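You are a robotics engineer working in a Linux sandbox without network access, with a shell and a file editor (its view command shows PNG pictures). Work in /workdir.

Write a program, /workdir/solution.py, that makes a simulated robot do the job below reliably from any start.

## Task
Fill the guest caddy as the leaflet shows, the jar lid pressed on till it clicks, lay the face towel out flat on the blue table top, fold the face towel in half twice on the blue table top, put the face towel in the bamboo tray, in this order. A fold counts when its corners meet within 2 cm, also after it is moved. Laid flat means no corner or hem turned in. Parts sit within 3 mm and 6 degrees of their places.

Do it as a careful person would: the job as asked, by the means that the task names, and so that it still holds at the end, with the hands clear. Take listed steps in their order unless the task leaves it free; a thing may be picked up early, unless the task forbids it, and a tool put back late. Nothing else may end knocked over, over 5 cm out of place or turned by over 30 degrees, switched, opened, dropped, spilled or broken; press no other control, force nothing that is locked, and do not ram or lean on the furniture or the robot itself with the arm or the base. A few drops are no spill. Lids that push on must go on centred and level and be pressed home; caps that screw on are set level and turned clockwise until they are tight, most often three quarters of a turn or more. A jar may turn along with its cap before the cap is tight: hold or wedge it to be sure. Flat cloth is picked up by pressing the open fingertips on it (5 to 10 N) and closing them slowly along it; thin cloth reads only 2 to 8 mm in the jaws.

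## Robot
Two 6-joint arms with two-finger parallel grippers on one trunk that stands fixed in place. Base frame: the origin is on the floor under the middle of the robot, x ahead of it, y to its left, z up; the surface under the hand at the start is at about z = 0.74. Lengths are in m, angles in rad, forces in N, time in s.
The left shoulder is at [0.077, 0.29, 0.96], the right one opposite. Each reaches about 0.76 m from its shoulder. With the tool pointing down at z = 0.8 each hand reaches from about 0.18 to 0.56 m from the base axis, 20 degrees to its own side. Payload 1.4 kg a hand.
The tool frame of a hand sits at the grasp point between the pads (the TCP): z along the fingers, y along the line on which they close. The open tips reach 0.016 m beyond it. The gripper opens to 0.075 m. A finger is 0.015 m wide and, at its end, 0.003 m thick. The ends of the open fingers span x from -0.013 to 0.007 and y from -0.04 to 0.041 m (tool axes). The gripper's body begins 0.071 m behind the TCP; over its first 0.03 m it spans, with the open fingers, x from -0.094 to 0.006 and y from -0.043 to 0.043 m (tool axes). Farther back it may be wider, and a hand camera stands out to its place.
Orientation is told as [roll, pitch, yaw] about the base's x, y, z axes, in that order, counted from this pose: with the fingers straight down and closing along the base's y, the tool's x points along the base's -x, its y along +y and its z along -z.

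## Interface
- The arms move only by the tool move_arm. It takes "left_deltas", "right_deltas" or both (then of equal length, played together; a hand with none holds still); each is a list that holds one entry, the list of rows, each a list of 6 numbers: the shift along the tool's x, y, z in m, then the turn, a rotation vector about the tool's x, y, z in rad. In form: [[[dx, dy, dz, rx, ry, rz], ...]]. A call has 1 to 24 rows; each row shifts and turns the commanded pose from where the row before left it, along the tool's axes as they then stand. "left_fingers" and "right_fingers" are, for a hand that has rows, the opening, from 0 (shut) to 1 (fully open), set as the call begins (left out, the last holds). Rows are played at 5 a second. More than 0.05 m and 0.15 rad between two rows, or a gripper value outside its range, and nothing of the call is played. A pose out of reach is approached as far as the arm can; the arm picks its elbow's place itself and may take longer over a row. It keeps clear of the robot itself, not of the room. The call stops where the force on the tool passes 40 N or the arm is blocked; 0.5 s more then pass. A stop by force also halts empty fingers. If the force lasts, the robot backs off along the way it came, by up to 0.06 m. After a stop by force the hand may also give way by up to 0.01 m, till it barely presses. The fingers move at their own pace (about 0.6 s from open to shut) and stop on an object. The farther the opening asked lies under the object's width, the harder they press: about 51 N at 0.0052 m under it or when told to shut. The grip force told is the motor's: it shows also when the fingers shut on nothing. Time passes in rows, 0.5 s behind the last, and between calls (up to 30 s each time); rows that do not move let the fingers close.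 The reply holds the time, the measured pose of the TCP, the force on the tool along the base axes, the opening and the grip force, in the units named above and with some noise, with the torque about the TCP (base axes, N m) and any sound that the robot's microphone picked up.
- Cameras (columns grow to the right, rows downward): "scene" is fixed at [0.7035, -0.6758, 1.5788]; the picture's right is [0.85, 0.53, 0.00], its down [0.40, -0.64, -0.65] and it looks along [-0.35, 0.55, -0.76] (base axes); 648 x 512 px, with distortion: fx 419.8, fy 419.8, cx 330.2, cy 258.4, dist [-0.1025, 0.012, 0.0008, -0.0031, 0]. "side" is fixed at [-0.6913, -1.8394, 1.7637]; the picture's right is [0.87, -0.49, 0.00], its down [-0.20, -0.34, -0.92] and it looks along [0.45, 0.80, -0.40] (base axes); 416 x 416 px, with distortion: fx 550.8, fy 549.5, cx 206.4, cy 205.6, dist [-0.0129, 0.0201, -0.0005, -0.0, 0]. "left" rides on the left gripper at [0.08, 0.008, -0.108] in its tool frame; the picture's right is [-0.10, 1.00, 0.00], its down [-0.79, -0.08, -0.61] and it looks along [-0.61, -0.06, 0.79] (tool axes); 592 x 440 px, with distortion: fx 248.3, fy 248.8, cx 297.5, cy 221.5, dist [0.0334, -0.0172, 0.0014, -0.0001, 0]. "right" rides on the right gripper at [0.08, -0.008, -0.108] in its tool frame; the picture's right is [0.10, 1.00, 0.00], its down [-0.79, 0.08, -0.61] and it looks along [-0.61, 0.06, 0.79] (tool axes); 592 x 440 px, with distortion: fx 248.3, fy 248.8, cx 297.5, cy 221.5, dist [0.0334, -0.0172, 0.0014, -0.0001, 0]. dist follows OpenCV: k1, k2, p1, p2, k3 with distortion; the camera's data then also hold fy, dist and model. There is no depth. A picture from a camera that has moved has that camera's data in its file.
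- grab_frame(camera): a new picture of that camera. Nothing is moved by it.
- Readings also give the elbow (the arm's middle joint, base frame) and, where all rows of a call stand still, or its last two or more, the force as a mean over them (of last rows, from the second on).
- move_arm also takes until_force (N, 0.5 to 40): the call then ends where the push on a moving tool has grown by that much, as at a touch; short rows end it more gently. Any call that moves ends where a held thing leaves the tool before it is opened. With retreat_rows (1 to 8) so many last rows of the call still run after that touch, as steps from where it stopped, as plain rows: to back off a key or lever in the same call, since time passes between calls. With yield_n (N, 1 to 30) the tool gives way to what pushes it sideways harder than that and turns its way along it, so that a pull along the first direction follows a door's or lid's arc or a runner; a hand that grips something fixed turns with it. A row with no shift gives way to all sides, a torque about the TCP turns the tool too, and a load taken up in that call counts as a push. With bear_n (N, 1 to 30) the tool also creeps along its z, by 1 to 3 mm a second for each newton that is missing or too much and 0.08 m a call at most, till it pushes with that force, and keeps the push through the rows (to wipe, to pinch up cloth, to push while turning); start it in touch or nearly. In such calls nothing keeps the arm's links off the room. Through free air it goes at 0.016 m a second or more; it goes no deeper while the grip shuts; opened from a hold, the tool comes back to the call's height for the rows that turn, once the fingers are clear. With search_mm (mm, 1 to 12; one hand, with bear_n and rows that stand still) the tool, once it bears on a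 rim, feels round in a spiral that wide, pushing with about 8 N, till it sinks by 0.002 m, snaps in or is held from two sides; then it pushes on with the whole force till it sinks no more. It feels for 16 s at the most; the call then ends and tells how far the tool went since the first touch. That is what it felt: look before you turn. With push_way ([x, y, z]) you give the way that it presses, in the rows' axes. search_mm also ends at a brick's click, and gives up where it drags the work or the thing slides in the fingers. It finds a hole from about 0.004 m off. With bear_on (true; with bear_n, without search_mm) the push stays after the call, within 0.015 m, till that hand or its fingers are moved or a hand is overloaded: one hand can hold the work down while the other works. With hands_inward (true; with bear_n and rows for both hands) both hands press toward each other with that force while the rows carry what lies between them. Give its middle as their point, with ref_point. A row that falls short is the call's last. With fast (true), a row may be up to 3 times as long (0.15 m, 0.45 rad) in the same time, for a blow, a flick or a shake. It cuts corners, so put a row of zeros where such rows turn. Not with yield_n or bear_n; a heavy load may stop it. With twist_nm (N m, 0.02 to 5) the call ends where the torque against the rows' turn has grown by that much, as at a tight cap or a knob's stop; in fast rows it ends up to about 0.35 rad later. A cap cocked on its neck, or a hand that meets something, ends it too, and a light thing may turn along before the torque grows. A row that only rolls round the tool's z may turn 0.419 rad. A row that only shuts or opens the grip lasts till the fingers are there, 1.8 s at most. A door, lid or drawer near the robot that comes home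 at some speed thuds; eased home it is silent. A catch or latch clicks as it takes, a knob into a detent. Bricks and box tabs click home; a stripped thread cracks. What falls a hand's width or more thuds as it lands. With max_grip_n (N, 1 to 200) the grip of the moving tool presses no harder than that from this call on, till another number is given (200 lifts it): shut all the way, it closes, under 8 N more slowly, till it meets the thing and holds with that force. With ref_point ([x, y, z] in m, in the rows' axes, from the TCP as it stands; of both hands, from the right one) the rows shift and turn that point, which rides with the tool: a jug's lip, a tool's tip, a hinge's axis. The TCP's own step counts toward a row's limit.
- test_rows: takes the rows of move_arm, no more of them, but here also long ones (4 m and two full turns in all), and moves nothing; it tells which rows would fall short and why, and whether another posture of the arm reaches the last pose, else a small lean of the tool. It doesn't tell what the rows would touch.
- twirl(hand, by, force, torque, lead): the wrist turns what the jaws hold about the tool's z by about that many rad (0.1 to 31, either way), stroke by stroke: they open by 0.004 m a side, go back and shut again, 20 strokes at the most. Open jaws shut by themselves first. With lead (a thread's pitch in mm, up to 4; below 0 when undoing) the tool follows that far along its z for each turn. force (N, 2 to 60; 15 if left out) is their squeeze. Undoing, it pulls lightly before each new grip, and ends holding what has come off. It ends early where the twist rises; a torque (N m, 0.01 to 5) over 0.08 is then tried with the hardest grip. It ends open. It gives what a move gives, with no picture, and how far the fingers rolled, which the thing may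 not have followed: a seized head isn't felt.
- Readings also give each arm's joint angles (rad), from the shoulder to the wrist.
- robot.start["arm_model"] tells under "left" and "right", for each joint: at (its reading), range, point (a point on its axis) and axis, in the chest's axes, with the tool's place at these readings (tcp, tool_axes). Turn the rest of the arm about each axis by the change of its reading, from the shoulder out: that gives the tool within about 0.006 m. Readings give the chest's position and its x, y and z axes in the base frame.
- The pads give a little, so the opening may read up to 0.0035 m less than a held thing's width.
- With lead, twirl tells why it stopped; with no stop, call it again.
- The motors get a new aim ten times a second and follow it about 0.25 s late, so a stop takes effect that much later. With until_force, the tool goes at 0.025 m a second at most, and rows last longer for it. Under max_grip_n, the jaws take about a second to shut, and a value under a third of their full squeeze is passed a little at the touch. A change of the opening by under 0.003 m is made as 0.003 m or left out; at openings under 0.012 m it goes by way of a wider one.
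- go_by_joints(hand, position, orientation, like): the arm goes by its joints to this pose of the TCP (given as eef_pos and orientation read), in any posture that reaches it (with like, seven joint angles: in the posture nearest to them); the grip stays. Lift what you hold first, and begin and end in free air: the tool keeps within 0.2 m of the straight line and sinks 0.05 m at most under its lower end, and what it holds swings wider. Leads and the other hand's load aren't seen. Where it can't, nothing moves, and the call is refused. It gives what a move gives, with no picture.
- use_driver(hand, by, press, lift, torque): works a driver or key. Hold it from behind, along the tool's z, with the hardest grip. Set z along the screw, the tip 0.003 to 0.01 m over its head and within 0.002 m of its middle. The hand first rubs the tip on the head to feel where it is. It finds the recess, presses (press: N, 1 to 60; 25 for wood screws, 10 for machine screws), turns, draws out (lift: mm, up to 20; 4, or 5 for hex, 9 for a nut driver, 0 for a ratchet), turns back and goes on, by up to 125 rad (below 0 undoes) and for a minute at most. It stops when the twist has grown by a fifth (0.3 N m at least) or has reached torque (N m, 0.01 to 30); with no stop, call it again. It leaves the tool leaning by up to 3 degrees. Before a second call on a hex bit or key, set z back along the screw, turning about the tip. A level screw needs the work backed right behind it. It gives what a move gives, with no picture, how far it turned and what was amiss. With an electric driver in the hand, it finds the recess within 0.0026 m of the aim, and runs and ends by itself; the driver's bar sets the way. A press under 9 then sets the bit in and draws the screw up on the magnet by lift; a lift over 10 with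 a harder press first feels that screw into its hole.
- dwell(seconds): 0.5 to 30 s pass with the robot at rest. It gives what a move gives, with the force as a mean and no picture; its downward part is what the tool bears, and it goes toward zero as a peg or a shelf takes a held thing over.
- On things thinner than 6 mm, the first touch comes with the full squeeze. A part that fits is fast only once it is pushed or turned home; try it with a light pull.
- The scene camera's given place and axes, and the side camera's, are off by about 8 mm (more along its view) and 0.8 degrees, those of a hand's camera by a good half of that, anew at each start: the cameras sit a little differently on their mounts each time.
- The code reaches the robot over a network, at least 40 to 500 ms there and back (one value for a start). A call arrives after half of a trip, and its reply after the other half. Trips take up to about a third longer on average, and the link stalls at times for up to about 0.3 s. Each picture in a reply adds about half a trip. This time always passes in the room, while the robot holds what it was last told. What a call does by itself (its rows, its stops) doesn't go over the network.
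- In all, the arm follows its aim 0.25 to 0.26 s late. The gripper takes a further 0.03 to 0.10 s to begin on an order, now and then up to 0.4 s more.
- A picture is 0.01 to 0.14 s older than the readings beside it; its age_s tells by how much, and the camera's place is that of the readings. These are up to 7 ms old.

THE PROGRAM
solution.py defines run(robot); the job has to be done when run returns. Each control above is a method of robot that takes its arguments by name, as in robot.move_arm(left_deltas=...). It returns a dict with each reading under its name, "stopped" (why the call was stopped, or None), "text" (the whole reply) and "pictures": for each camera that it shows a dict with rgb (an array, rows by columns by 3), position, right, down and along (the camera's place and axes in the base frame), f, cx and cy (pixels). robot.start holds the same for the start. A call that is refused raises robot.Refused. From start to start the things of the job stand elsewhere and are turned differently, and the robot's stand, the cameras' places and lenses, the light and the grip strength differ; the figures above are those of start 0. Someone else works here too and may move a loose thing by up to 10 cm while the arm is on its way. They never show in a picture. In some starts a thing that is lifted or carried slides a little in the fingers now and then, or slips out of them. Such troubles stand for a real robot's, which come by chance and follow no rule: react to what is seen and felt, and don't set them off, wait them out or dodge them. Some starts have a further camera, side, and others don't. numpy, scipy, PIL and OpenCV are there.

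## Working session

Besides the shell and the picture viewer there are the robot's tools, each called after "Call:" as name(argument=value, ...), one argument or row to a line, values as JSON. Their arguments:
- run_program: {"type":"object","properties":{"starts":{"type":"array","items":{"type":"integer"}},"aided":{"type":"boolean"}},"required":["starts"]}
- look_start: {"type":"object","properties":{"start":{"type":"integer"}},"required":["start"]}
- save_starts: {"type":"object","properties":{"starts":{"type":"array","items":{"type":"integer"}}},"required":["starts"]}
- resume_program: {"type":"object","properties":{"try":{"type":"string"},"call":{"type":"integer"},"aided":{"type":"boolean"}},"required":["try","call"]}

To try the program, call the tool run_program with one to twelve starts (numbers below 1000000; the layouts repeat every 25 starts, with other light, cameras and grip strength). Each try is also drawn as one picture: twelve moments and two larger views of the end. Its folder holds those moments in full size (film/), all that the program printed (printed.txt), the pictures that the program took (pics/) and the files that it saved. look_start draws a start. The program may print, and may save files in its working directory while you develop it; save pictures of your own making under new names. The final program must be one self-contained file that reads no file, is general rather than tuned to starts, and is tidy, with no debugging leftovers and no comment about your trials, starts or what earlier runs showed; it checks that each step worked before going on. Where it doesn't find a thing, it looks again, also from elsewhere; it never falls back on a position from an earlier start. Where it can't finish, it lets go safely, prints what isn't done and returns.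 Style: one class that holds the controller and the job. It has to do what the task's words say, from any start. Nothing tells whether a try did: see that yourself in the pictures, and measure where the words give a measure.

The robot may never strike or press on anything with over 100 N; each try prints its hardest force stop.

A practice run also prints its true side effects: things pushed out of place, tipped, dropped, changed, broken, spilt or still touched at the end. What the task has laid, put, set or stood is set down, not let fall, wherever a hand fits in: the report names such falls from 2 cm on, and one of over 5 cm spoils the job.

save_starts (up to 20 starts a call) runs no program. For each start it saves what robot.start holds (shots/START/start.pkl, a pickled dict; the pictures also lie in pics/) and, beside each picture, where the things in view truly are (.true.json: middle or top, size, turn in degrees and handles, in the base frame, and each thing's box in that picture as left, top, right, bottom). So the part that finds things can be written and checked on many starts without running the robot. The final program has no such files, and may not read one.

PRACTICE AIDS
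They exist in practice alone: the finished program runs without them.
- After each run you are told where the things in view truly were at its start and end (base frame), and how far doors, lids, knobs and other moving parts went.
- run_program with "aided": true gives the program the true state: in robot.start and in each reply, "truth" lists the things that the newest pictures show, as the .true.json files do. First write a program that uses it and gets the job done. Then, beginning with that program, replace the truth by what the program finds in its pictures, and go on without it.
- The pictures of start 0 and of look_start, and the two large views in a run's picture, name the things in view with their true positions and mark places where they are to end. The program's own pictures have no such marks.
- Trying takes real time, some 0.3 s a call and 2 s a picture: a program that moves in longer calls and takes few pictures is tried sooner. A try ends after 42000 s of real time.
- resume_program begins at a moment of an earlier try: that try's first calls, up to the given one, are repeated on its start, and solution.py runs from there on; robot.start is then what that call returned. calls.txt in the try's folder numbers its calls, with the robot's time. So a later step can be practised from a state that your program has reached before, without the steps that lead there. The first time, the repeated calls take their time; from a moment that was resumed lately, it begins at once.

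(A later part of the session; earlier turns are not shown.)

View /workdir/view/b.png

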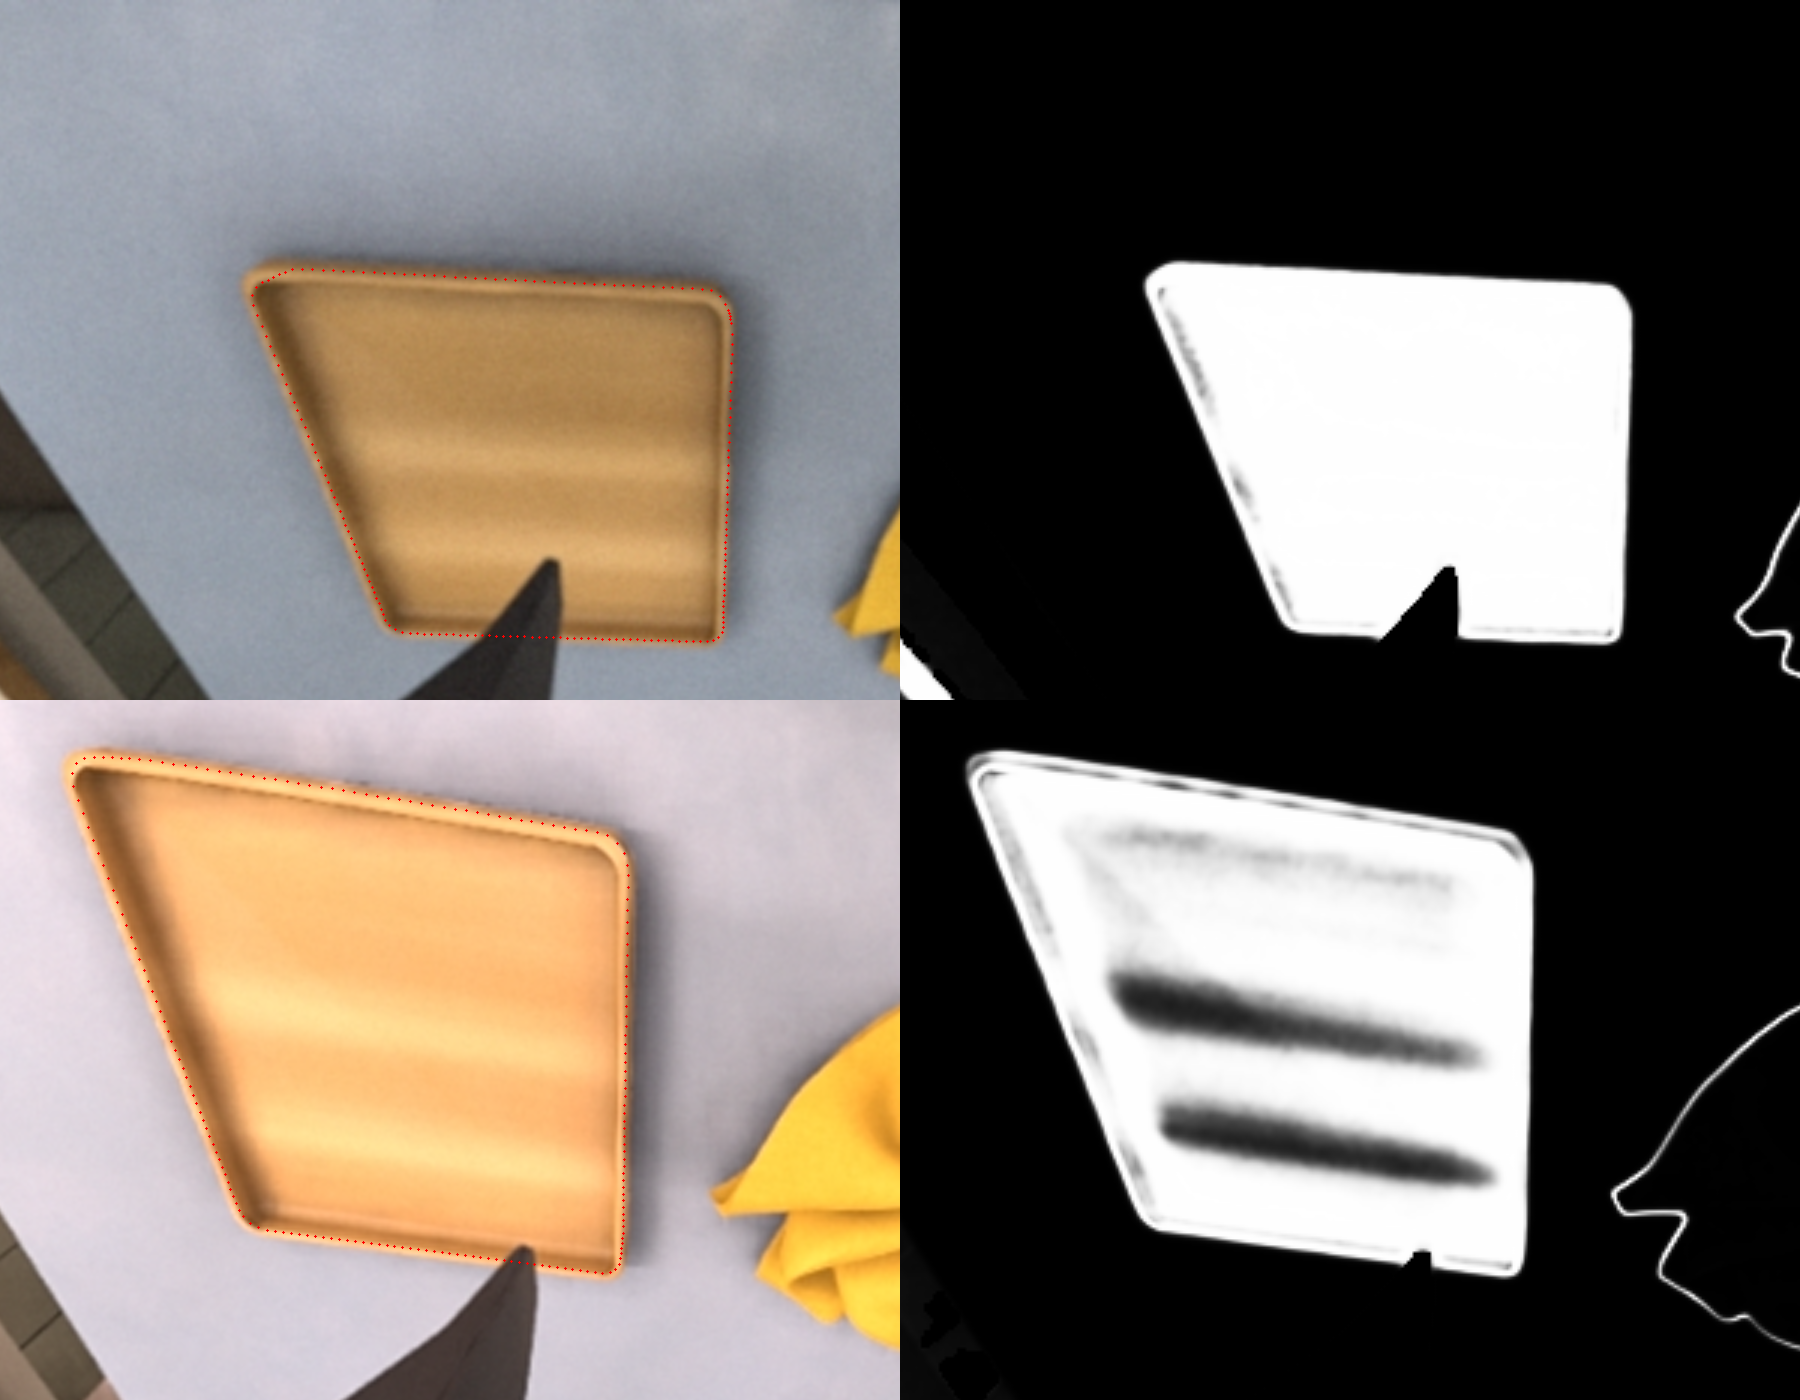

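View /workdir/view/a.png

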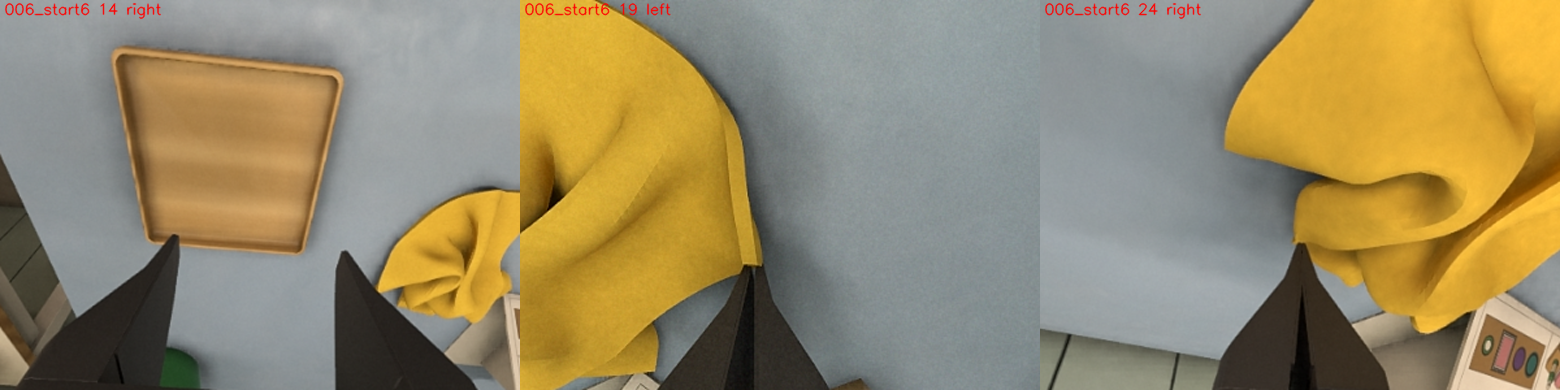

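```bash
cd /workdir && python - <<'E'
s=open('src/20_shapes.py').read()
s=s.replace('''                  (0.105, 0.105, 0.022), period=np.pi / 2),''','''                  (0.105, 0.105, 0.022), period=np.pi / 2,
                  lines=[ring(0.105, 0.105, 0.011, 0.022), ring(0.1, 0.1, 0.007, 0.022)[::-1]]),''')
s=s.replace('[[ring(0.105, 0.105, 0.012, 0.021), ring(0.103, 0.103, 0.012, 0.0)]]','[[ring(0.105, 0.105, 0.011, z) for z in (0.0, 0.022)]]')
open('src/20_shapes.py','w').write(s)
s=open('src/30_vision.py').read()
s=s.replace('''    rim = (np.abs(SHAPES[name].edges[:, :2]) > SHAPES[name].size[:2] - 1e-4).any(1)
''','''    rim = SHAPES[name].edges[:, 2] > SHAPES[name].size[2] - 1e-4
''')
s=s.replace('''            far = ((view.red - red) / red_spread) ** 2 + ((view.blue - blue) / blue_spread) ** 2
''','''            redder = view.red - red
            if colour in ("wood", "towel"):
                redder[(view.rgb[..., 0] > 248) & (redder < 0)] = 0.0
            far = (redder / red_spread) ** 2 + ((view.blue - blue) / blue_spread) ** 2
''')
open('src/30_vision.py','w').write(s)
s=open('src/50_core.py').read()
s=s.replace('least=150','least=130')
open('src/50_core.py','w').write(s)
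E
cat > src/35_cloth.py <<'E'


# ---------------------------------------------------------------------------- cloth

TOWEL = 0.30            # length of a hem
CLOTH = TABLE + 0.004   # level of a single layer
PLAN = np.moveaxis(np.mgrid[0.08:0.9:0.001, -0.7:0.5:0.001], 0, -1)


def cloth_outline(views, z=CLOTH):
    """The towel's outline on the table, anticlockwise and a point a millimetre, or None.

    seen tells for each point whether the table shows beyond it.
    """
    total, weight = np.zeros((2,) + PLAN.shape[:2], np.float32)
    for view in views:
        coarse = np.dstack([PLAN[2::5, 2::5], np.full_like(PLAN[2::5, 2::5, 0], z)])
        pixels = cv2.resize(project(view, coarse).astype(np.float32), PLAN.shape[1::-1])
        shown = 1 - cv2.dilate(view.dark, np.ones((7, 7), np.uint8)).astype(np.float32)
        shown[:2] = shown[-2:] = shown[:, :2] = shown[:, -2:] = 0.0
        sharp = sample(shown, pixels) / (norm(PLAN - view.place[:2]) ** 2
                                         + (view.place[2] - z) ** 2) ** 4
        # Half of the way from the table's blue to the towel's is where its edge is.
        near = cv2.dilate(colour_mask(view, ["towel"]), np.ones((5, 5), np.uint8))
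        total += sharp * sample(np.clip(-view.blue / 0.9, 0, 1) * (near > 0.5), pixels)
        weight += sharp
    mask = cv2.GaussianBlur(total / np.maximum(weight, 1e-6), (0, 0), 1.0) > 0.5
    mask = cv2.morphologyEx(mask.astype(np.uint8), cv2.MORPH_OPEN, np.ones((3, 3), np.uint8))
    contours = cv2.findContours(mask, cv2.RETR_EXTERNAL, cv2.CHAIN_APPROX_NONE)[0]
    contour = max(contours, key=cv2.contourArea, default=None)
    if contour is None or cv2.contourArea(contour) < 1500:
        return None
    points = PLAN[0, 0] + 0.001 * gaussian_filter1d(contour[:, 0, ::-1].astype(float), 1.5, axis=0,
                                                    mode="wrap")
    area = cv2.contourArea(points.astype(np.float32), oriented=True)
    points = resampled(points if area > 0 else points[::-1], 0.001)[0]
    known = cv2.erode((weight > 0).astype(np.uint8), np.ones((9, 9), np.uint8))
    i, j = np.round((points - PLAN[0, 0]) / 0.001).astype(int).T
    return Record(points=points, seen=known[i, j] > 0, area=abs(area), middle=points.mean(0))


def line_through(points):
    """A point on the line that fits the points best, and its way from the first to the last."""
    middle = points.mean(0)
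    way = np.linalg.svd(points - middle, full_matrices=False)[2][0]
    return middle, way * np.sign(way @ (points[-1] - points[0]))


def crossing(line, other):
    (p, way), (q, other_way) = line, other
    normal = turned_left(other_way)
    return p + way * ((q - p) @ normal) / (way @ normal)


def bends(cloth, arm=18):
    """How far the outline turns to the left at each point, judged over arm millimetres."""
    ahead = np.roll(cloth.points, -arm, 0) - cloth.points
    behind = cloth.points - np.roll(cloth.points, arm, 0)
    return np.arctan2((turned_left(behind) * ahead).sum(1), (behind * ahead).sum(1))


def cloth_corners(cloth):
    """The outline's sharp corners in their order, each with the way that leads into the cloth."""
    turn, corners = bends(cloth), []
    for i in np.flatnonzero((turn > 0.7) & (turn == maximum_filter1d(turn, 31, mode="wrap"))):
        around = np.arange(i - 30, i + 31) % len(turn)
        if cloth.seen[around[18:-18]].all():
            points = cloth.points[around]
            inward = unit(unit(points[0] - points[30]) + unit(points[-1] - points[30]))
            corners.append(Record(index=i, xy=points[30], inward=inward, turn=turn[i]))
    return corners


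def hems(cloth):
    """Pairs of corners that may be the ends of a hem, the likeliest first."""
    corners, turn, found = cloth_corners(cloth), bends(cloth), []
    for a, b in permutations(corners, 2):
        between = np.arange(a.index, a.index + (b.index - a.index) % len(turn)) % len(turn)
        inner = turn[between[20:-20]]
        if abs(0.001 * len(between) - TOWEL) < 0.07:
            doubt = (abs(0.001 * len(between) - TOWEL + 0.005) / 0.025
                     + 2 * max(0.0, inner.max() - 0.6) + 3 * max(0.0, -inner.min() - 0.3)
                     + sum(2 * max(0.0, 1.25 - end.turn) for end in (a, b)))
            found.append(Record(ends=(a, b), doubt=doubt))
    return sorted(found, key=lambda hem: hem.doubt)


def quadrangle(cloth):
    """The four straight sides that fit the outline: their corners in order, and for each corner
    how far the cloth stays away from it; misfit is how far the outline strays from the sides."""
    points = cloth.points
    corners = cv2.boxPoints(cv2.minAreaRect((points * 1000).astype(np.float32))) / 1000.0
    corners = corners[np.argsort([heading(corner - cloth.middle) for corner in corners])]
    for _ in range(3):
        ways = np.roll(corners, -1, 0) - corners
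        along = ((points[:, None] - corners) * ways).sum(-1) / norm(ways) ** 2
        off = np.abs(((points[:, None] - corners) * turned_left(unit(ways))).sum(-1))
        sides = []
        for i in range(4):
            mine = (off.argmin(1) == i) & (np.abs(along[:, i] - 0.5) < 0.42) & cloth.seen
            if mine.sum() < 30:
                return None
            sides.append(line_through(points[mine]))
        corners = np.array([crossing(sides[i - 1], sides[i]) for i in range(4)])
    return Record(corners=corners, sides=norm(np.roll(corners, -1, 0) - corners),
                  missing=norm(points[:, None] - corners).min(0),
                  misfit=off.min(1)[cloth.seen].max())
E
python - <<'E'
s=open('/workdir/src/00_head.py').read()
s=s.replace('from types import','from itertools import permutations, product\nfrom types import').replace('from scipy.spatial','from scipy.ndimage import gaussian_filter1d, maximum_filter1d\nfrom scipy.spatial')
open('/workdir/src/00_head.py','w').write(s)
E
cat >> dev/lib.py <<'E'
class Fake:
    def __init__(s,start): s.start=start
    def grab_frame(s,camera): return s.r
def replay(r,upto=None):
    "yields (call number, job, view, reply) for each hand picture"
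    D=run_log(r); rb=Fake(D['start']); J=GuestCaddyJob(rb)
    for i,(n,kw,rr) in enumerate(D['calls'][:upto]):
        if n=='grab_frame':
            if kw['camera'] in HANDS: rb.r=rr; yield i+1,J,J.look(kw['camera']),rr
        elif 'left_eef_pos' in rr: J.reading=rr
def top(views,c,half=0.25,z=0.744,s=1000):
    g=np.moveaxis(np.mgrid[c[0]+half:c[0]-half:-1/s,c[1]+half:c[1]-half:-1/s],0,-1)
    ims=[sample(v.rgb,project(v,np.dstack([g,np.full(g.shape[:2],z)]))) for v in views]
    o=np.ascontiguousarray(np.max(ims,0).astype(np.uint8)[...,::-1])
    return o,(lambda p:((np.array(c[:2])+half-np.array(p)[...,:2])*s)[...,::-1])
def towel_truth(rr): return next((t for t in rr.get('truth') or [] if t['name']=='face towel'),None)
def draw_cloth(views,cl,t=None,half=0.22):
    o,px=top(views,cl.middle,half)
    dots(o,px(cl.points[cl.seen][::4]),1,(0,255,0),0); dots(o,px(cl.points[~cl.seen][::4]),1,(0,0,255),1)
    for c in cloth_corners(cl):
        cv2.line(o,tuple(px(c.xy).astype(int).tolist()),tuple(px(c.xy+.03*c.inward).astype(int).tolist()),(255,0,0),2)
    for k,h in enumerate(hems(cl)[:2]):
        a,b=[px(e.xy).astype(int) for e in h.ends]; cv2.line(o,tuple(a.tolist()),tuple(b.tolist()),(255,0,255),2-k); cv2.putText(o,'%.1f'%h.doubt,tuple(((a+b)//2).tolist()),0,.5,(0,0,0),2)
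    if t:
        for i,c in enumerate(t['own_corners']): dots(o,px(c),1,(0,0,255),3); cv2.putText(o,str(i),tuple((px(c)+4).astype(int).tolist()),0,.5,(0,0,255),1)
    return o
E
python dev/t_tr.py 006_start1 006_start7 006_start15 | grep "fit tray"; cat > dev/t_cl.py <<'E'
from lib import *
ims=[]
for r in ['006_start1','006_start7','006_start6']:
    for i,J,v,rr in replay(r):
        if v.hand=='right' and i in (3,14,45):
            t0=time.time(); cl=cloth_outline([v]); print(r,i,v.landmarks,time.time()-t0,cl.area)
            ims.append(draw_cloth([v],cl,towel_truth(rr)))
for s in (0,2,3,4,8,10,13,16,20):
    st=load(s); rb=Fake(st); J=GuestCaddyJob(rb); rb.r=st; v=J.look('right'); cl=cloth_outline([v]); ims.append(draw_cloth([v],cl,truth(s)['face towel']))
montage(ims[:12],4,'view/a.png',0.9)
E
python dev/t_cl.py
```

```text
  fit tray 344 0.92 1
  fit tray 355 0.91 0
  fit tray 283 1.0 4
006_start1 3 ['caddy', 'tray'] 0.07684564590454102 0.027730780555479728
006_start7 3 ['caddy', 'tray'] 0.03922462463378906 0.02946698130354153
006_start6 3 ['tray'] 0.04065585136413574 0.0349797040451127
006_start6 14 ['tray'] 0.06424617767333984 0.03374959232854955
006_start6 45 ['caddy', 'tray'] 0.04484820365905762 0.043839825424595566
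```

View /workdir/view/a.png

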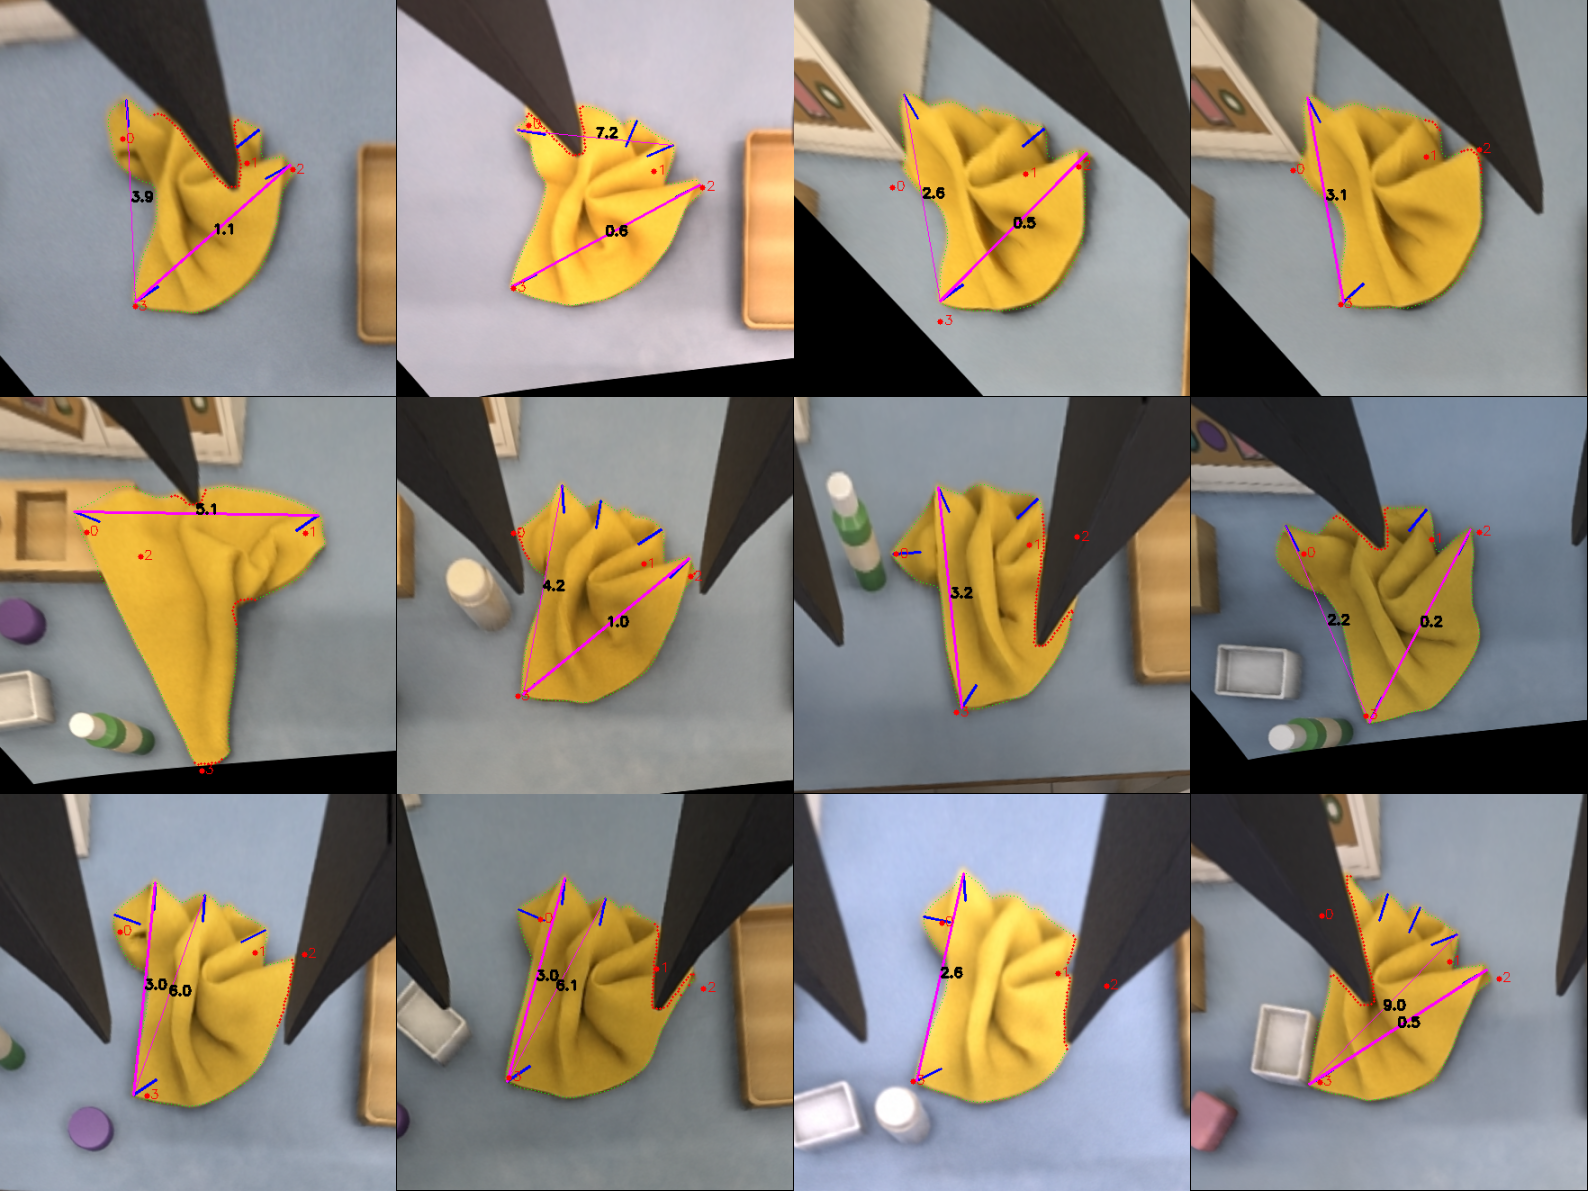

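```bash
cd /workdir && python - <<'E'
s=open('src/35_cloth.py').read()
a=s.index('def cloth_outline'); b=s.index('    mask = cv2.morphologyEx(mask.astype')
s=s[:a]+'''def plan_map(views, images, z):
    """The views' images laid on the level z and blended, and where any view shows that level."""
    coarse = np.dstack([PLAN[2::5, 2::5], np.full_like(PLAN[2::5, 2::5, 0], z)])
    total, weight = np.zeros((2,) + PLAN.shape[:2], np.float32)
    for view, image in zip(views, images):
        pixels, far = (cv2.resize(values.astype(np.float32), PLAN.shape[1::-1])
                       for values in (project(view, coarse), norm(coarse - view.place)))
        shown = 1 - cv2.dilate(view.dark, np.ones((7, 7), np.uint8)).astype(np.float32)
        shown[:2] = shown[-2:] = shown[:, :2] = shown[:, -2:] = 0.0
        trust = sample(shown, pixels) / far ** 8
        total += trust * sample(image.astype(np.float32), pixels)
        weight += trust
    return total / np.maximum(weight, 1e-6), weight > 0


def straight_edge(before, after):
    """The ends of the longest straight line at which one map gives way to the other along x."""
    change = cv2.blur(np.roll(before, 5, 0) * np.roll(after, -5, 0), (3, 5))[:, ::4]
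    points = PLAN[:, ::4][(change > 0.4) & (change == maximum_filter1d(change, 15, 0))]
    best = points[:0]
    for yaw in np.arange(-0.6, 0.6, 0.01):
        across = points @ yawed(yaw)[:2, 0]
        counts, limits = np.histogram(across, np.arange(-0.3, 1.2, 0.004))
        mine = points[np.abs(across - limits[np.argmax(counts[1:] + counts[:-1]) + 1]) < 0.005]
        best = max(best, mine, key=len)
    if len(best) < 25:
        return None
    middle, way = line_through(best[np.argsort(best[:, 1])])
    return middle + np.percentile((best - middle) @ way, [2, 98])[:, None] * way


def cloth_outline(views, z=CLOTH):
    """The towel's outline on the table, anticlockwise and a point a millimetre, or None.

    seen tells for each point whether the views show what lies beyond it.
    """
    images = [np.clip(-view.blue / 0.9, 0, 1)
              * (cv2.dilate(colour_mask(view, ["towel"]), np.ones((5, 5), np.uint8)) > 0.5)
              for view in views]
    share, known = plan_map(views, images, z)
    mask = cv2.GaussianBlur(share, (0, 0), 1.0) > 0.5
'''+s[b:]
s=s.replace("cv2.erode((weight > 0).astype(np.uint8)","cv2.erode(known.astype(np.uint8)")
open('src/35_cloth.py','w').write(s)
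E
cat > src/37_body.py <<'E'


# ---------------------------------------------------------------------------- keeping clear

TIP = np.array([0.001, 0.0, 0.016])   # middle of the fingers' ends, in the tool frame


def block(x, y, z, step=0.018):
    """Points all over a box, given by its ranges."""
    lines = [np.linspace(low, high, int((high - low) / step) + 2) for low, high in (x, y, z)]
    return np.array(list(product(*lines)))


HAND_BODY = np.vstack([
    block((-0.094, 0.007), (-0.046, 0.046), (-0.1, -0.06)),
    block((-0.076, -0.012), (-0.032, 0.032), (-0.22, -0.1), 0.03),
    block((0.055, 0.105), (-0.03, 0.03), (-0.145, -0.088)),
    block((0.0, 0.055), (-0.012, 0.012), (-0.145, -0.115))])
# Cuts through a finger: z, how far its front stands out along -x, and its thickness.
FINGER_CUTS = [(0.016, 0.006, 0.003), (0.008, 0.014, 0.0045), (-0.004, 0.026, 0.007),
               (-0.014, 0.037, 0.011), (-0.024, 0.048, 0.015), (-0.035, 0.062, 0.025),
               (-0.045, 0.075, 0.035), (-0.06, 0.094, 0.035)]
FINGER = np.vstack([block((-front, 0.008), (0.0, thick), (z, z), 0.01)
                    for z, front, thick in FINGER_CUTS])


def hand_points(p, axes, opening):
    finger = FINGER + [0.0, opening / 2, 0.0]
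    return np.vstack([HAND_BODY, finger, finger * [1, -1, 1]]) @ axes.T + p


def solid(p, axes, size, corner=0.0):
    """A box with rounded upright edges; p is the middle of its foot, size as for a shape."""
    return Record(middle=p + axes[:, 2] * size[2] / 2, axes=axes, corner=corner,
                  half=np.array([size[0] - corner, size[1] - corner, size[2] / 2]))


def solid_of(name, thing):
    size = SHAPES[name].size
    return solid(thing.p, thing.axes, size, 0.0 if SHAPES[name].period else size[0])


def gap(points, solids):
    """The least distance from the points to the solids; below zero inside one."""
    least = np.inf
    for box in solids:
        out = np.abs((points - box.middle) @ box.axes) - box.half
        aside = norm(np.maximum(out[:, :2], 0)) + np.minimum(out[:, :2].max(1), 0) - box.corner
        out = np.column_stack([aside, out[:, 2]])
        least = min(least, (norm(np.maximum(out, 0)) + np.minimum(out.max(1), 0)).min())
    return least


STAND = solid(np.array([0.0, 0.0, 0.81]), np.eye(3), (0.16, 0.46, 0.075))
TRUNK = solid(np.array([0.0, 0.0, 0.81]), np.eye(3), (0.06, 0.06, 0.8))


def leaflet_solid(ends):
    """The leaflet, which leans back from a lower edge of which this much was seen."""
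    length, way = norm(ends[1] - ends[0]), unit(ends[1] - ends[0])
    axes = yawed(heading(way) - np.pi / 2) @ rot([0.0, 0.63, 0.0])
    return solid(at(ends.mean(0), TABLE) + 0.03 * axes[:, 0], axes,
                 (0.03, max(length / 2, 0.42 - length / 2) + 0.005, 0.33))


def tip_at(xy, z, axes):
    """The pose that puts the fingers' ends at a place."""
    return at(xy, z) - axes @ TIP, axes


def raised(pose, height):
    return pose[0] + height * UP, pose[1]
E
python - <<'E'
s=open('/workdir/src/20_shapes.py').read()
a=s.index('    "leaflet": shape'); b=s.index('    "dish": shape')
s=s[:a]+s[b:]
open('/workdir/src/20_shapes.py','w').write(s)
s=open('/workdir/src/50_core.py').read()
s=s.replace("        self.held = {}\n","        self.held = {}\n        self.fixed = [STAND, TRUNK]\n        self.table_front = None\n")
open('/workdir/src/50_core.py','w').write(s)
E
cat > src/57_plan.py <<'E'

    # ------------------------------------------------------------------------ choosing poses

    def solids(self, *but):
        return self.fixed + [solid_of(name, thing) for name, thing in self.things.items()
                             if name not in but and name not in self.held]

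    def reaches(self, hand, *poses):
        """Whether the arm takes these poses with something to spare."""
        arm = self.true_arm(hand)
        for p, axes in poses:
            outward = 0.012 * unit(p - arm.points[1])
            if reach(arm, p + outward, axes, 0.08)[1] > 5e-4:
                return False
        return True

    def bearing(self, hand, p):
        return heading(at(p, 0.0) - self.arms[hand].points[0])

    def vantage(self, hand, points, yaws=(0.0, 0.4, -0.4, 0.8, -0.8, 1.2, -1.2), least=0.2):
        """A pose near and steep from which the hand's camera shows the points above its fingers."""
        points = np.atleast_2d(points)
        place, camera = self.cameras[hand]
        options = product(np.arange(least, 0.56, 0.025), (0.0, 0.12, 0.25, 0.4, 0.55), yaws)
        for far, pitch, yaw in sorted(options, key=lambda o: o[0] + 0.2 * o[1] + 0.04 * abs(o[2])):
            axes = tool_axes(yaw, pitch)
            eye = points.mean(0) - far * axes @ unit(np.array([-0.33, 0.0, 1.0]))
            local = (points - eye) @ axes @ camera.T
            x, y = (local[:, :2] / local[:, 2:]).T
            pose = eye - axes @ place, axes
            if (np.abs(x).max() < 1.05 and y.min() > -0.84 and y.max() < -0.13
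                    and pose[0][2] > SAFE and self.reaches(hand, pose)
                    and gap(hand_points(*pose, OPENING), self.solids()) > 0.025):
                return pose
        return None

    def rest_pose(self, hand):
        return np.array([0.29, SIDE[hand] * 0.4, 0.99]), tool_axes(SIDE[hand] * 0.2, 0.05)

    def see_room(self, views):
        """Finds the table's front edge and the leaflet."""
        table, known = plan_map(views, [colour_mask(view, ["table"]) for view in views], TABLE)
        white, _ = plan_map(views, [colour_mask(view, ["white"]) for view in views], TABLE)
        beyond = plan_map([Record(**{**vars(view), "dark": 0 * view.dark}) for view in views],
                          [view.light < -0.45 for view in views], TABLE)[0]
        near = PLAN[..., 0] < self.things["caddy"].p[0]
        front, leaflet = straight_edge(beyond * near, table), straight_edge(table * ~near, white)
        if front is not None:
            self.table_front = front[:, 0].max()
        if leaflet is not None:
            self.fixed = [STAND, TRUNK, leaflet_solid(leaflet)]
        return front, leaflet
E
sed -i 's/^TABLE = 0.74/TABLE = 0.74\nSAFE = 0.885    # an empty hand with its TCP above this passes over all things/' src/00_head.py
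cat > dev/t_room.py <<'E'
from lib import *
for r in ['006_start1','006_start7','006_start15','006_start6']:
    V=[]
    for i,J,v,rr in replay(r,11):
        V.append(v)
        for t in rr['truth']:
            if t['name']=='leaflet': L=t
            if t['name'].startswith('blue'): B=t
    t0=time.time(); f,l=J.see_room(V); print(r,time.time()-t0,f if f is None else f.ravel(),B['top'][0]-.365)
    p,R=true_pose(L); print('  leaflet',l if l is None else l.ravel(),np.array([p+R@[-.096,y,0] for y in(-.21,.21)])[:,:2].ravel())
for s in range(0,25):
    st=load(s); rb=Fake(st); J=GuestCaddyJob(rb); rb.r=st; V=[J.look(h) for h in HANDS]; T=truth(s)
    if 'caddy' in J.things and 'leaflet' in T:
        f,l=J.see_room(V); p,R=true_pose(T['leaflet']); print(s,J.table_front and round(J.table_front-(J.things['caddy'].p[0]-.265),3),l if l is None else ((l-p[:2])@R[:2,:2]+[.096,0]).ravel())
E
python dev/t_room.py
```

```text
006_start1 0.1418461799621582 [ 0.26 -0.22  0.26 -0.05] 0.265Traceback (most recent call last):
  File "/workdir/dev/t_room.py", line 10, in <module>
    p,R=true_pose(L); print('  leaflet',l if l is None else l.ravel(),np.array([p+R@[-.096,y,0] for y in(-.21,.21)])[:,:2].ravel())
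                  ^
NameError: name 'L' is not defined. Did you mean: 'l'?
```

```bash
cd /workdir && cat >> dev/lib.py <<'E'
def layout(s):
    T={}
    for k in (s%25+25,s%25):
        if k<40: T.update(truth(k))
    return T
E
cat > dev/t_room.py <<'E'
from lib import *
np.set_printoptions(precision=3)
def show(s,J,V):
    T=layout(s); f,l=J.see_room(V)
    if l is not None and 'leaflet' in T: p,R=true_pose(T['leaflet']); l=((l-p[:2])@R[:2,:2]+[.096,0]).ravel()
    print(s,J.table_front and round(J.table_front-(J.things['caddy'].p[0]-.265),3),l,'leaflet' in T)
for r in ['006_start1','006_start7','006_start15','006_start6']:
    V=[]
    for i,J,v,rr in replay(r,11): V.append(v)
    show(int(r.split('start')[1]),J,V)
for s in range(0,25):
    st=load(s); rb=Fake(st); J=GuestCaddyJob(rb); rb.r=st; V=[J.look(h) for h in HANDS]
    if 'caddy' in J.things: show(s,J,V)
E
python dev/t_room.py
```

```text
1 -0.004 [[ 0.7   -0.116]
 [ 0.666  0.291]] False
7 None [[ 0.688 -0.14 ]
 [ 0.612  0.264]] False
15 None [ 0.006 -0.201  0.005  0.121] True
6 -0.009 [ 0.009 -0.193  0.005  0.176] True
0 -0.009 [ 0.001 -0.208  0.006  0.196] True
1 0.031 [[ 0.724 -0.054]
 [ 0.692  0.301]] False
2 0.01 [[0.646 0.074]
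 [0.637 0.439]] False
3 0.195 [-0.002 -0.219  0.017  0.191] True
4 -0.016 [ 0.007 -0.203 -0.004  0.183] True
5 -0.008 [[0.697 0.085]
 [0.817 0.445]] False
6 -0.015 [ 0.01  -0.215  0.004  0.165] True
7 -0.007 [[ 0.685 -0.136]
 [ 0.605  0.268]] False
8 0.005 [[ 0.663 -0.016]
 [ 0.571  0.384]] False
9 -0.009 [[0.702 0.008]
 [0.686 0.42 ]] False
10 0.003 [ 0.001 -0.183 -0.011  0.093] True
11 -0.005 [[0.714 0.05 ]
 [0.795 0.454]] False
12 0.007 [[0.719 0.115]
 [0.618 0.454]] False
13 0.005 [-0.025 -0.159 -0.041  0.187] True
14 -0.009 [[ 0.743 -0.097]
 [ 0.774  0.309]] False
15 0.004 [ 0.004 -0.201 -0.003  0.118] True
16 -0.005 [-0.003 -0.209  0.006  0.207] True
17 0.224 [-0.006 -0.356  0.023  0.191] True
18 0.262 [-0.    -0.207  0.01   0.187] True
19 -0.006 [[ 0.65  -0.104]
 [ 0.757  0.292]] False
20 -0.004 [[0.639 0.083]
 [0.614 0.489]] False
21 0.001 [[ 0.572 -0.145]
 [ 0.796  0.49 ]] False
22 -0.002 [[ 0.683 -0.096]
 [ 0.742  0.344]] False
23 -0.0 [-0.001 -0.203  0.016  0.198] True
```

```bash
cd /workdir && python - <<'E'
s=open('src/57_plan.py').read()
s=s.replace('''        near = PLAN[..., 0] < self.things["caddy"].p[0]
        front, leaflet = straight_edge(beyond * near, table), straight_edge(table * ~near, white)
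''','''        ahead = PLAN[..., 0] - self.things["caddy"].p[0]
        front = straight_edge(beyond * (ahead < -0.1), table)
        leaflet = straight_edge(table * (ahead > 0.0), white)
''')
open('src/57_plan.py','w').write(s)
E
cat > dev/xc.py <<'E'

LAYOUTS = %s
def layout_of(robot):
    m = np.array(robot.thing('face towel')['centre'][:2])
    return int(np.argmin(norm(np.array(LAYOUTS) - m)))
def viewpoint(target, distance, yaw, pitch):
    axes = tool_axes(yaw, pitch)
    return np.array(target) - axes @ (distance * np.array([-0.3, 0.0, 0.95]) + [0.08, 0.0, -0.108]), axes
def calib(J):
    V = []
    J.move({'left': [(np.array([0.38, 0.26, 1.0]), tool_axes(0, 0.25))], 'right': [(np.array([0.27, -0.36, 1.02]), tool_axes(0, 0.05))]})
    V += [J.look(h) for h in HANDS]
    c, t = J.things['caddy'].p, J.things['tray'].p
    for a, b in [((c, 0.28, 0.6, 0.25), (t, 0.32, -0.6, 0.15)), ((c, 0.28, -0.6, 0.25), (t, 0.32, 0.7, 0.15))]:
        J.move({'left': [viewpoint(*a)], 'right': [viewpoint(*b)]})
        V += [J.look(h) for h in HANDS]
    J.move({'left': [(np.array([0.24, 0.36, 1.0]), tool_axes(0, 0.0))], 'right': [viewpoint(c, 0.36, 0.9, 0.45)]})
    V += [J.look(h) for h in HANDS]
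    for v in V: J.place_camera(v)
    log([v.landmarks for v in V], J.see_room(V))
def tw(J, tag, cams=()):
    for c in cams: J.robot.grab_frame(camera=c)
    t = J.robot.thing('face towel')
    if t is None: return log(tag, 'no truth')
    c = np.array(t['own_corners'])
    log(tag, 'open', t['lies_open'], 'top', t['top_z'], (c * 1000).round().astype(int).tolist(), 'sides', norm(c - np.roll(c, 1, 0)), 'jaws', [J.reading[h + '_opening'] for h in HANDS])
    return c
E
python - <<'E'
import sys; sys.path.insert(0,'/workdir/dev')
from lib import *
L=[layout(s)['face towel']['centre'][:2] for s in range(25)]
s=open('/workdir/dev/xc.py').read().replace('%s',str(L),1); open('/workdir/dev/xc.py','w').write(s)
E
cat > dev/x2.py <<'E'

def see_towel(J, around, tag):
    views = []
    pts = np.column_stack([around, np.full(len(around), TABLE)])
    J.move({'left': [J.rest_pose('left')], 'right': [J.vantage('right', pts) or viewpoint(pts.mean(0), 0.42, 0.3, 0.3)]}, fingers={h: OPENING for h in HANDS})
    views.append(J.look('right'))
    cl = cloth_outline(views)
    if not cl.seen.all():
        J.move({'right': [J.rest_pose('right')], 'left': [J.vantage('left', pts) or viewpoint(pts.mean(0), 0.42, -0.3, 0.3)]})
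        views.append(J.look('left')); cl = cloth_outline(views)
    q = quadrangle(cl)
    tw(J, tag); log('  views', len(views), 'seen', cl.seen.mean(), 'area', round(cl.area, 4), q and (q.corners.ravel(), q.sides, q.missing, round(q.misfit, 4)))
    return cl, q
def plan_pinch(J, hand, xy, ways, opening):
    opts = []
    for k, way in enumerate(ways):
        for flip in (0, np.pi):
            yaw = wrap(heading(way) - np.pi / 2 + flip)
            for pitch in (0.0, 0.15, 0.3, 0.45, 0.6, 0.75, -0.2):
                opts.append((k * 1.0 + abs(pitch) + 0.2 * abs(wrap(yaw - J.bearing(hand, xy))), yaw, pitch, k))
    for _, yaw, pitch, k in sorted(opts):
        pose = tip_at(xy, CLOTH, tool_axes(yaw, pitch))
        if gap(hand_points(*pose, opening), J.solids()) > 0.008 and J.reaches(hand, pose, raised(pose, 0.06)):
            log('  plan', hand, 'yaw %.2f pitch %.2f way %d' % (yaw, pitch, k)); return pose
    log('NO PLAN', hand, xy)
def pinch(J, poses, opening, press=7.0):
    J.move({h: [raised(p, 0.13), raised(p, 0.045)] for h, p in poses.items()}, fingers={h: opening for h in poses})
    J.move({h: [p] for h, p in poses.items()}, step=0.012, press=press, rest=1)
    for h in poses:
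        p, a = J.pose(h); log('  pinch', h, 'err', p - poses[h][0], 'F', J.force(h))
    J.grip({h: 0.0 for h in poses}, rows=3, max_grip_n=50)
    J.move({h: [raised(p, 0.02)] for h, p in poses.items()}, step=0.01)
    log('  shut', [(J.reading[h + '_opening'], J.reading[h + '_finger_force']) for h in poses])
def natural(J, hand, xy, z, yaw=None):
    for pitch in np.arange(0.0, 1.1, 0.1):
        for y in ([yaw] if yaw is not None else [0.5 * J.bearing(hand, xy), -SIDE[hand] * 0.9, -SIDE[hand] * 1.4]):
            pose = tip_at(xy, z, tool_axes(y, pitch))
            if gap(hand_points(*pose, 0.02), J.solids()) > 0.008 and J.reaches(hand, pose): return pose
    log('NO NATURAL', hand, xy, z); return pose
def let_go(J, hands, away, opening=0.025):
    J.grip({h: opening for h in hands}, rows=2)
    J.move({h: [(J.pose(h)[0] + 0.025 * UP + at(away[h], 0), J.pose(h)[1]), raised(J.pose(h), 0.14)] for h in hands}, step=0.02)
def fold(J, picks, targets, ways, opening, height, z_end):
    poses = {h: plan_pinch(J, h, picks[h], ways[h], opening) for h in picks}
    pinch(J, poses, opening)
    paths = {}
    for h in picks:
        end = natural(J, h, targets[h], z_end)
        a0 = poses[h][1]; turn = rotvec(end[1] @ a0.T)
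        paths[h] = [tip_at(picks[h] + (targets[h] - picks[h]) * u, CLOTH + (z_end - CLOTH) * u + height * w, rot(turn * min(1, 1.3 * u)) @ a0)
                    for u, w in ((0.08, 0.3), (0.25, 0.75), (0.5, 1.0), (0.75, 0.8), (0.92, 0.4), (1.0, 0.12), (1.0, 0.0))]
    J.move(paths, step=0.02, rest=1)
    for h in picks: log('  put', h, J.pose(h)[0] - paths[h][-1][0])
    tw(J, 'held', ('scene',))
    let_go(J, picks, {h: 0.005 * unit(targets[h] - picks[h]) for h in picks})
def main(robot):
    J = GuestCaddyJob(robot)
    n = layout_of(robot); variant = {1: 0, 6: 1, 7: 2, 15: 3}.get(n, 0)
    calib(J)
    mid = np.array(robot.thing('face towel')['centre'][:2])
    cl, _ = see_towel(J, mid + 0.14 * np.array([[1, 1], [1, -1], [-1, 1], [-1, -1]]), 'start')
    hem = hems(cl)[0]; ends = sorted(hem.ends, key=lambda e: -e.xy[1]); log('doubt', hem.doubt)
    J.move({h: [J.rest_pose(h)] for h in HANDS})
    poses = {}
    for h, e in zip(HANDS, ends):
        ways = [e.inward, turned_left(e.inward)][::1 if variant % 2 == 0 else -1]
        poses[h] = plan_pinch(J, h, e.xy + 0.016 * e.inward, ways, 0.04)
    for h in ('right', 'left'): pinch(J, {h: poses[h]}, 0.04)
    tw(J, 'pinched', HANDS)
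    x0 = J.table_front + 0.02; yc = (J.things['caddy'].p[1] - 0.13 + J.things['tray'].p[1] + 0.105) / 2
    def both(path, half, **kw):
        J.move({h: [natural(J, h, (x, yc + SIDE[h] * half), z, 0.0) for x, z in path] for h in HANDS}, **kw)
    J.move({h: [raised(J.pose(h), 0.08)] for h in HANDS})
    both([(x0 + 0.12, 0.98)], 0.12)
    both([(x0 + 0.06, 1.07)], 0.14); tw(J, 'hang', ('scene',))
    both([(x0 - 0.01, 1.06), (x0 - 0.01, 1.035)], 0.142, step=0.02, rest=4); tw(J, 'hang', ('scene',)); log('  sep', J.pose('left')[0] - J.pose('right')[0], J.force('left'), J.force('right'))
    both([(x0 + 0.04, 0.99), (x0 + 0.26, 0.79), (x0 + 0.288, 0.755)], 0.142, step=0.02); tw(J, 'laid', ('scene',))
    let_go(J, HANDS, {h: np.array([0.005, SIDE[h] * 0.005]) for h in HANDS})
    square = np.array([x0 + 0.15, yc]) + 0.16 * np.array([[1, 1], [1, -1], [-1, 1], [-1, -1]])
    cl, q = see_towel(J, square, 'FLAT')
    if q is None or q.sides.min() < 0.27: return
    J.move({h: [J.rest_pose(h)] for h in HANDS})
    C = {(int(np.sign(c[0] - cl.middle[0])), int(np.sign(c[1] - cl.middle[1]))): c for c in q.corners}
    sx = 1 if x0 > 0.26 else -1
    def inset(c, a=0.013): return C[c] + a * unit(C[-c[0], c[1]] - C[c]) + a * unit(C[c[0], -c[1]] - C[c])
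    picks = {h: inset((sx, int(SIDE[h]))) for h in HANDS}; targets = {h: inset((-sx, int(SIDE[h]))) for h in HANDS}
    ways = {}
    for h in HANDS:
        d = unit(cl.middle - picks[h]); w = [d, turned_left(d), np.array([1.0, 0]), np.array([0, 1.0])]
        ways[h] = w[variant:] + w[:variant]
    fold(J, picks, targets, ways, 0.04, 0.09, CLOTH + 0.012)
    cl, q = see_towel(J, square, 'FOLD1')
    J.move({h: [J.rest_pose(h)] for h in HANDS})
    C = {(int(np.sign(c[0] - cl.middle[0])), int(np.sign(c[1] - cl.middle[1]))): c for c in q.corners}
    h = 'left'; a = (C[1, 1] + C[-1, 1]) / 2; b = (C[1, -1] + C[-1, -1]) / 2; d = unit(b - a)
    fold(J, {h: a + 0.012 * d}, {h: b - 0.012 * d}, {h: [d, turned_left(d)]}, 0.05, 0.09, CLOTH + 0.022)
    cl, q = see_towel(J, square, 'FOLD2')
    J.robot.grab_frame(camera='scene')
run = tapped(main)
E
dev/build.sh dev/xc.py dev/x2.py
```

```text
1184 solution.py
```

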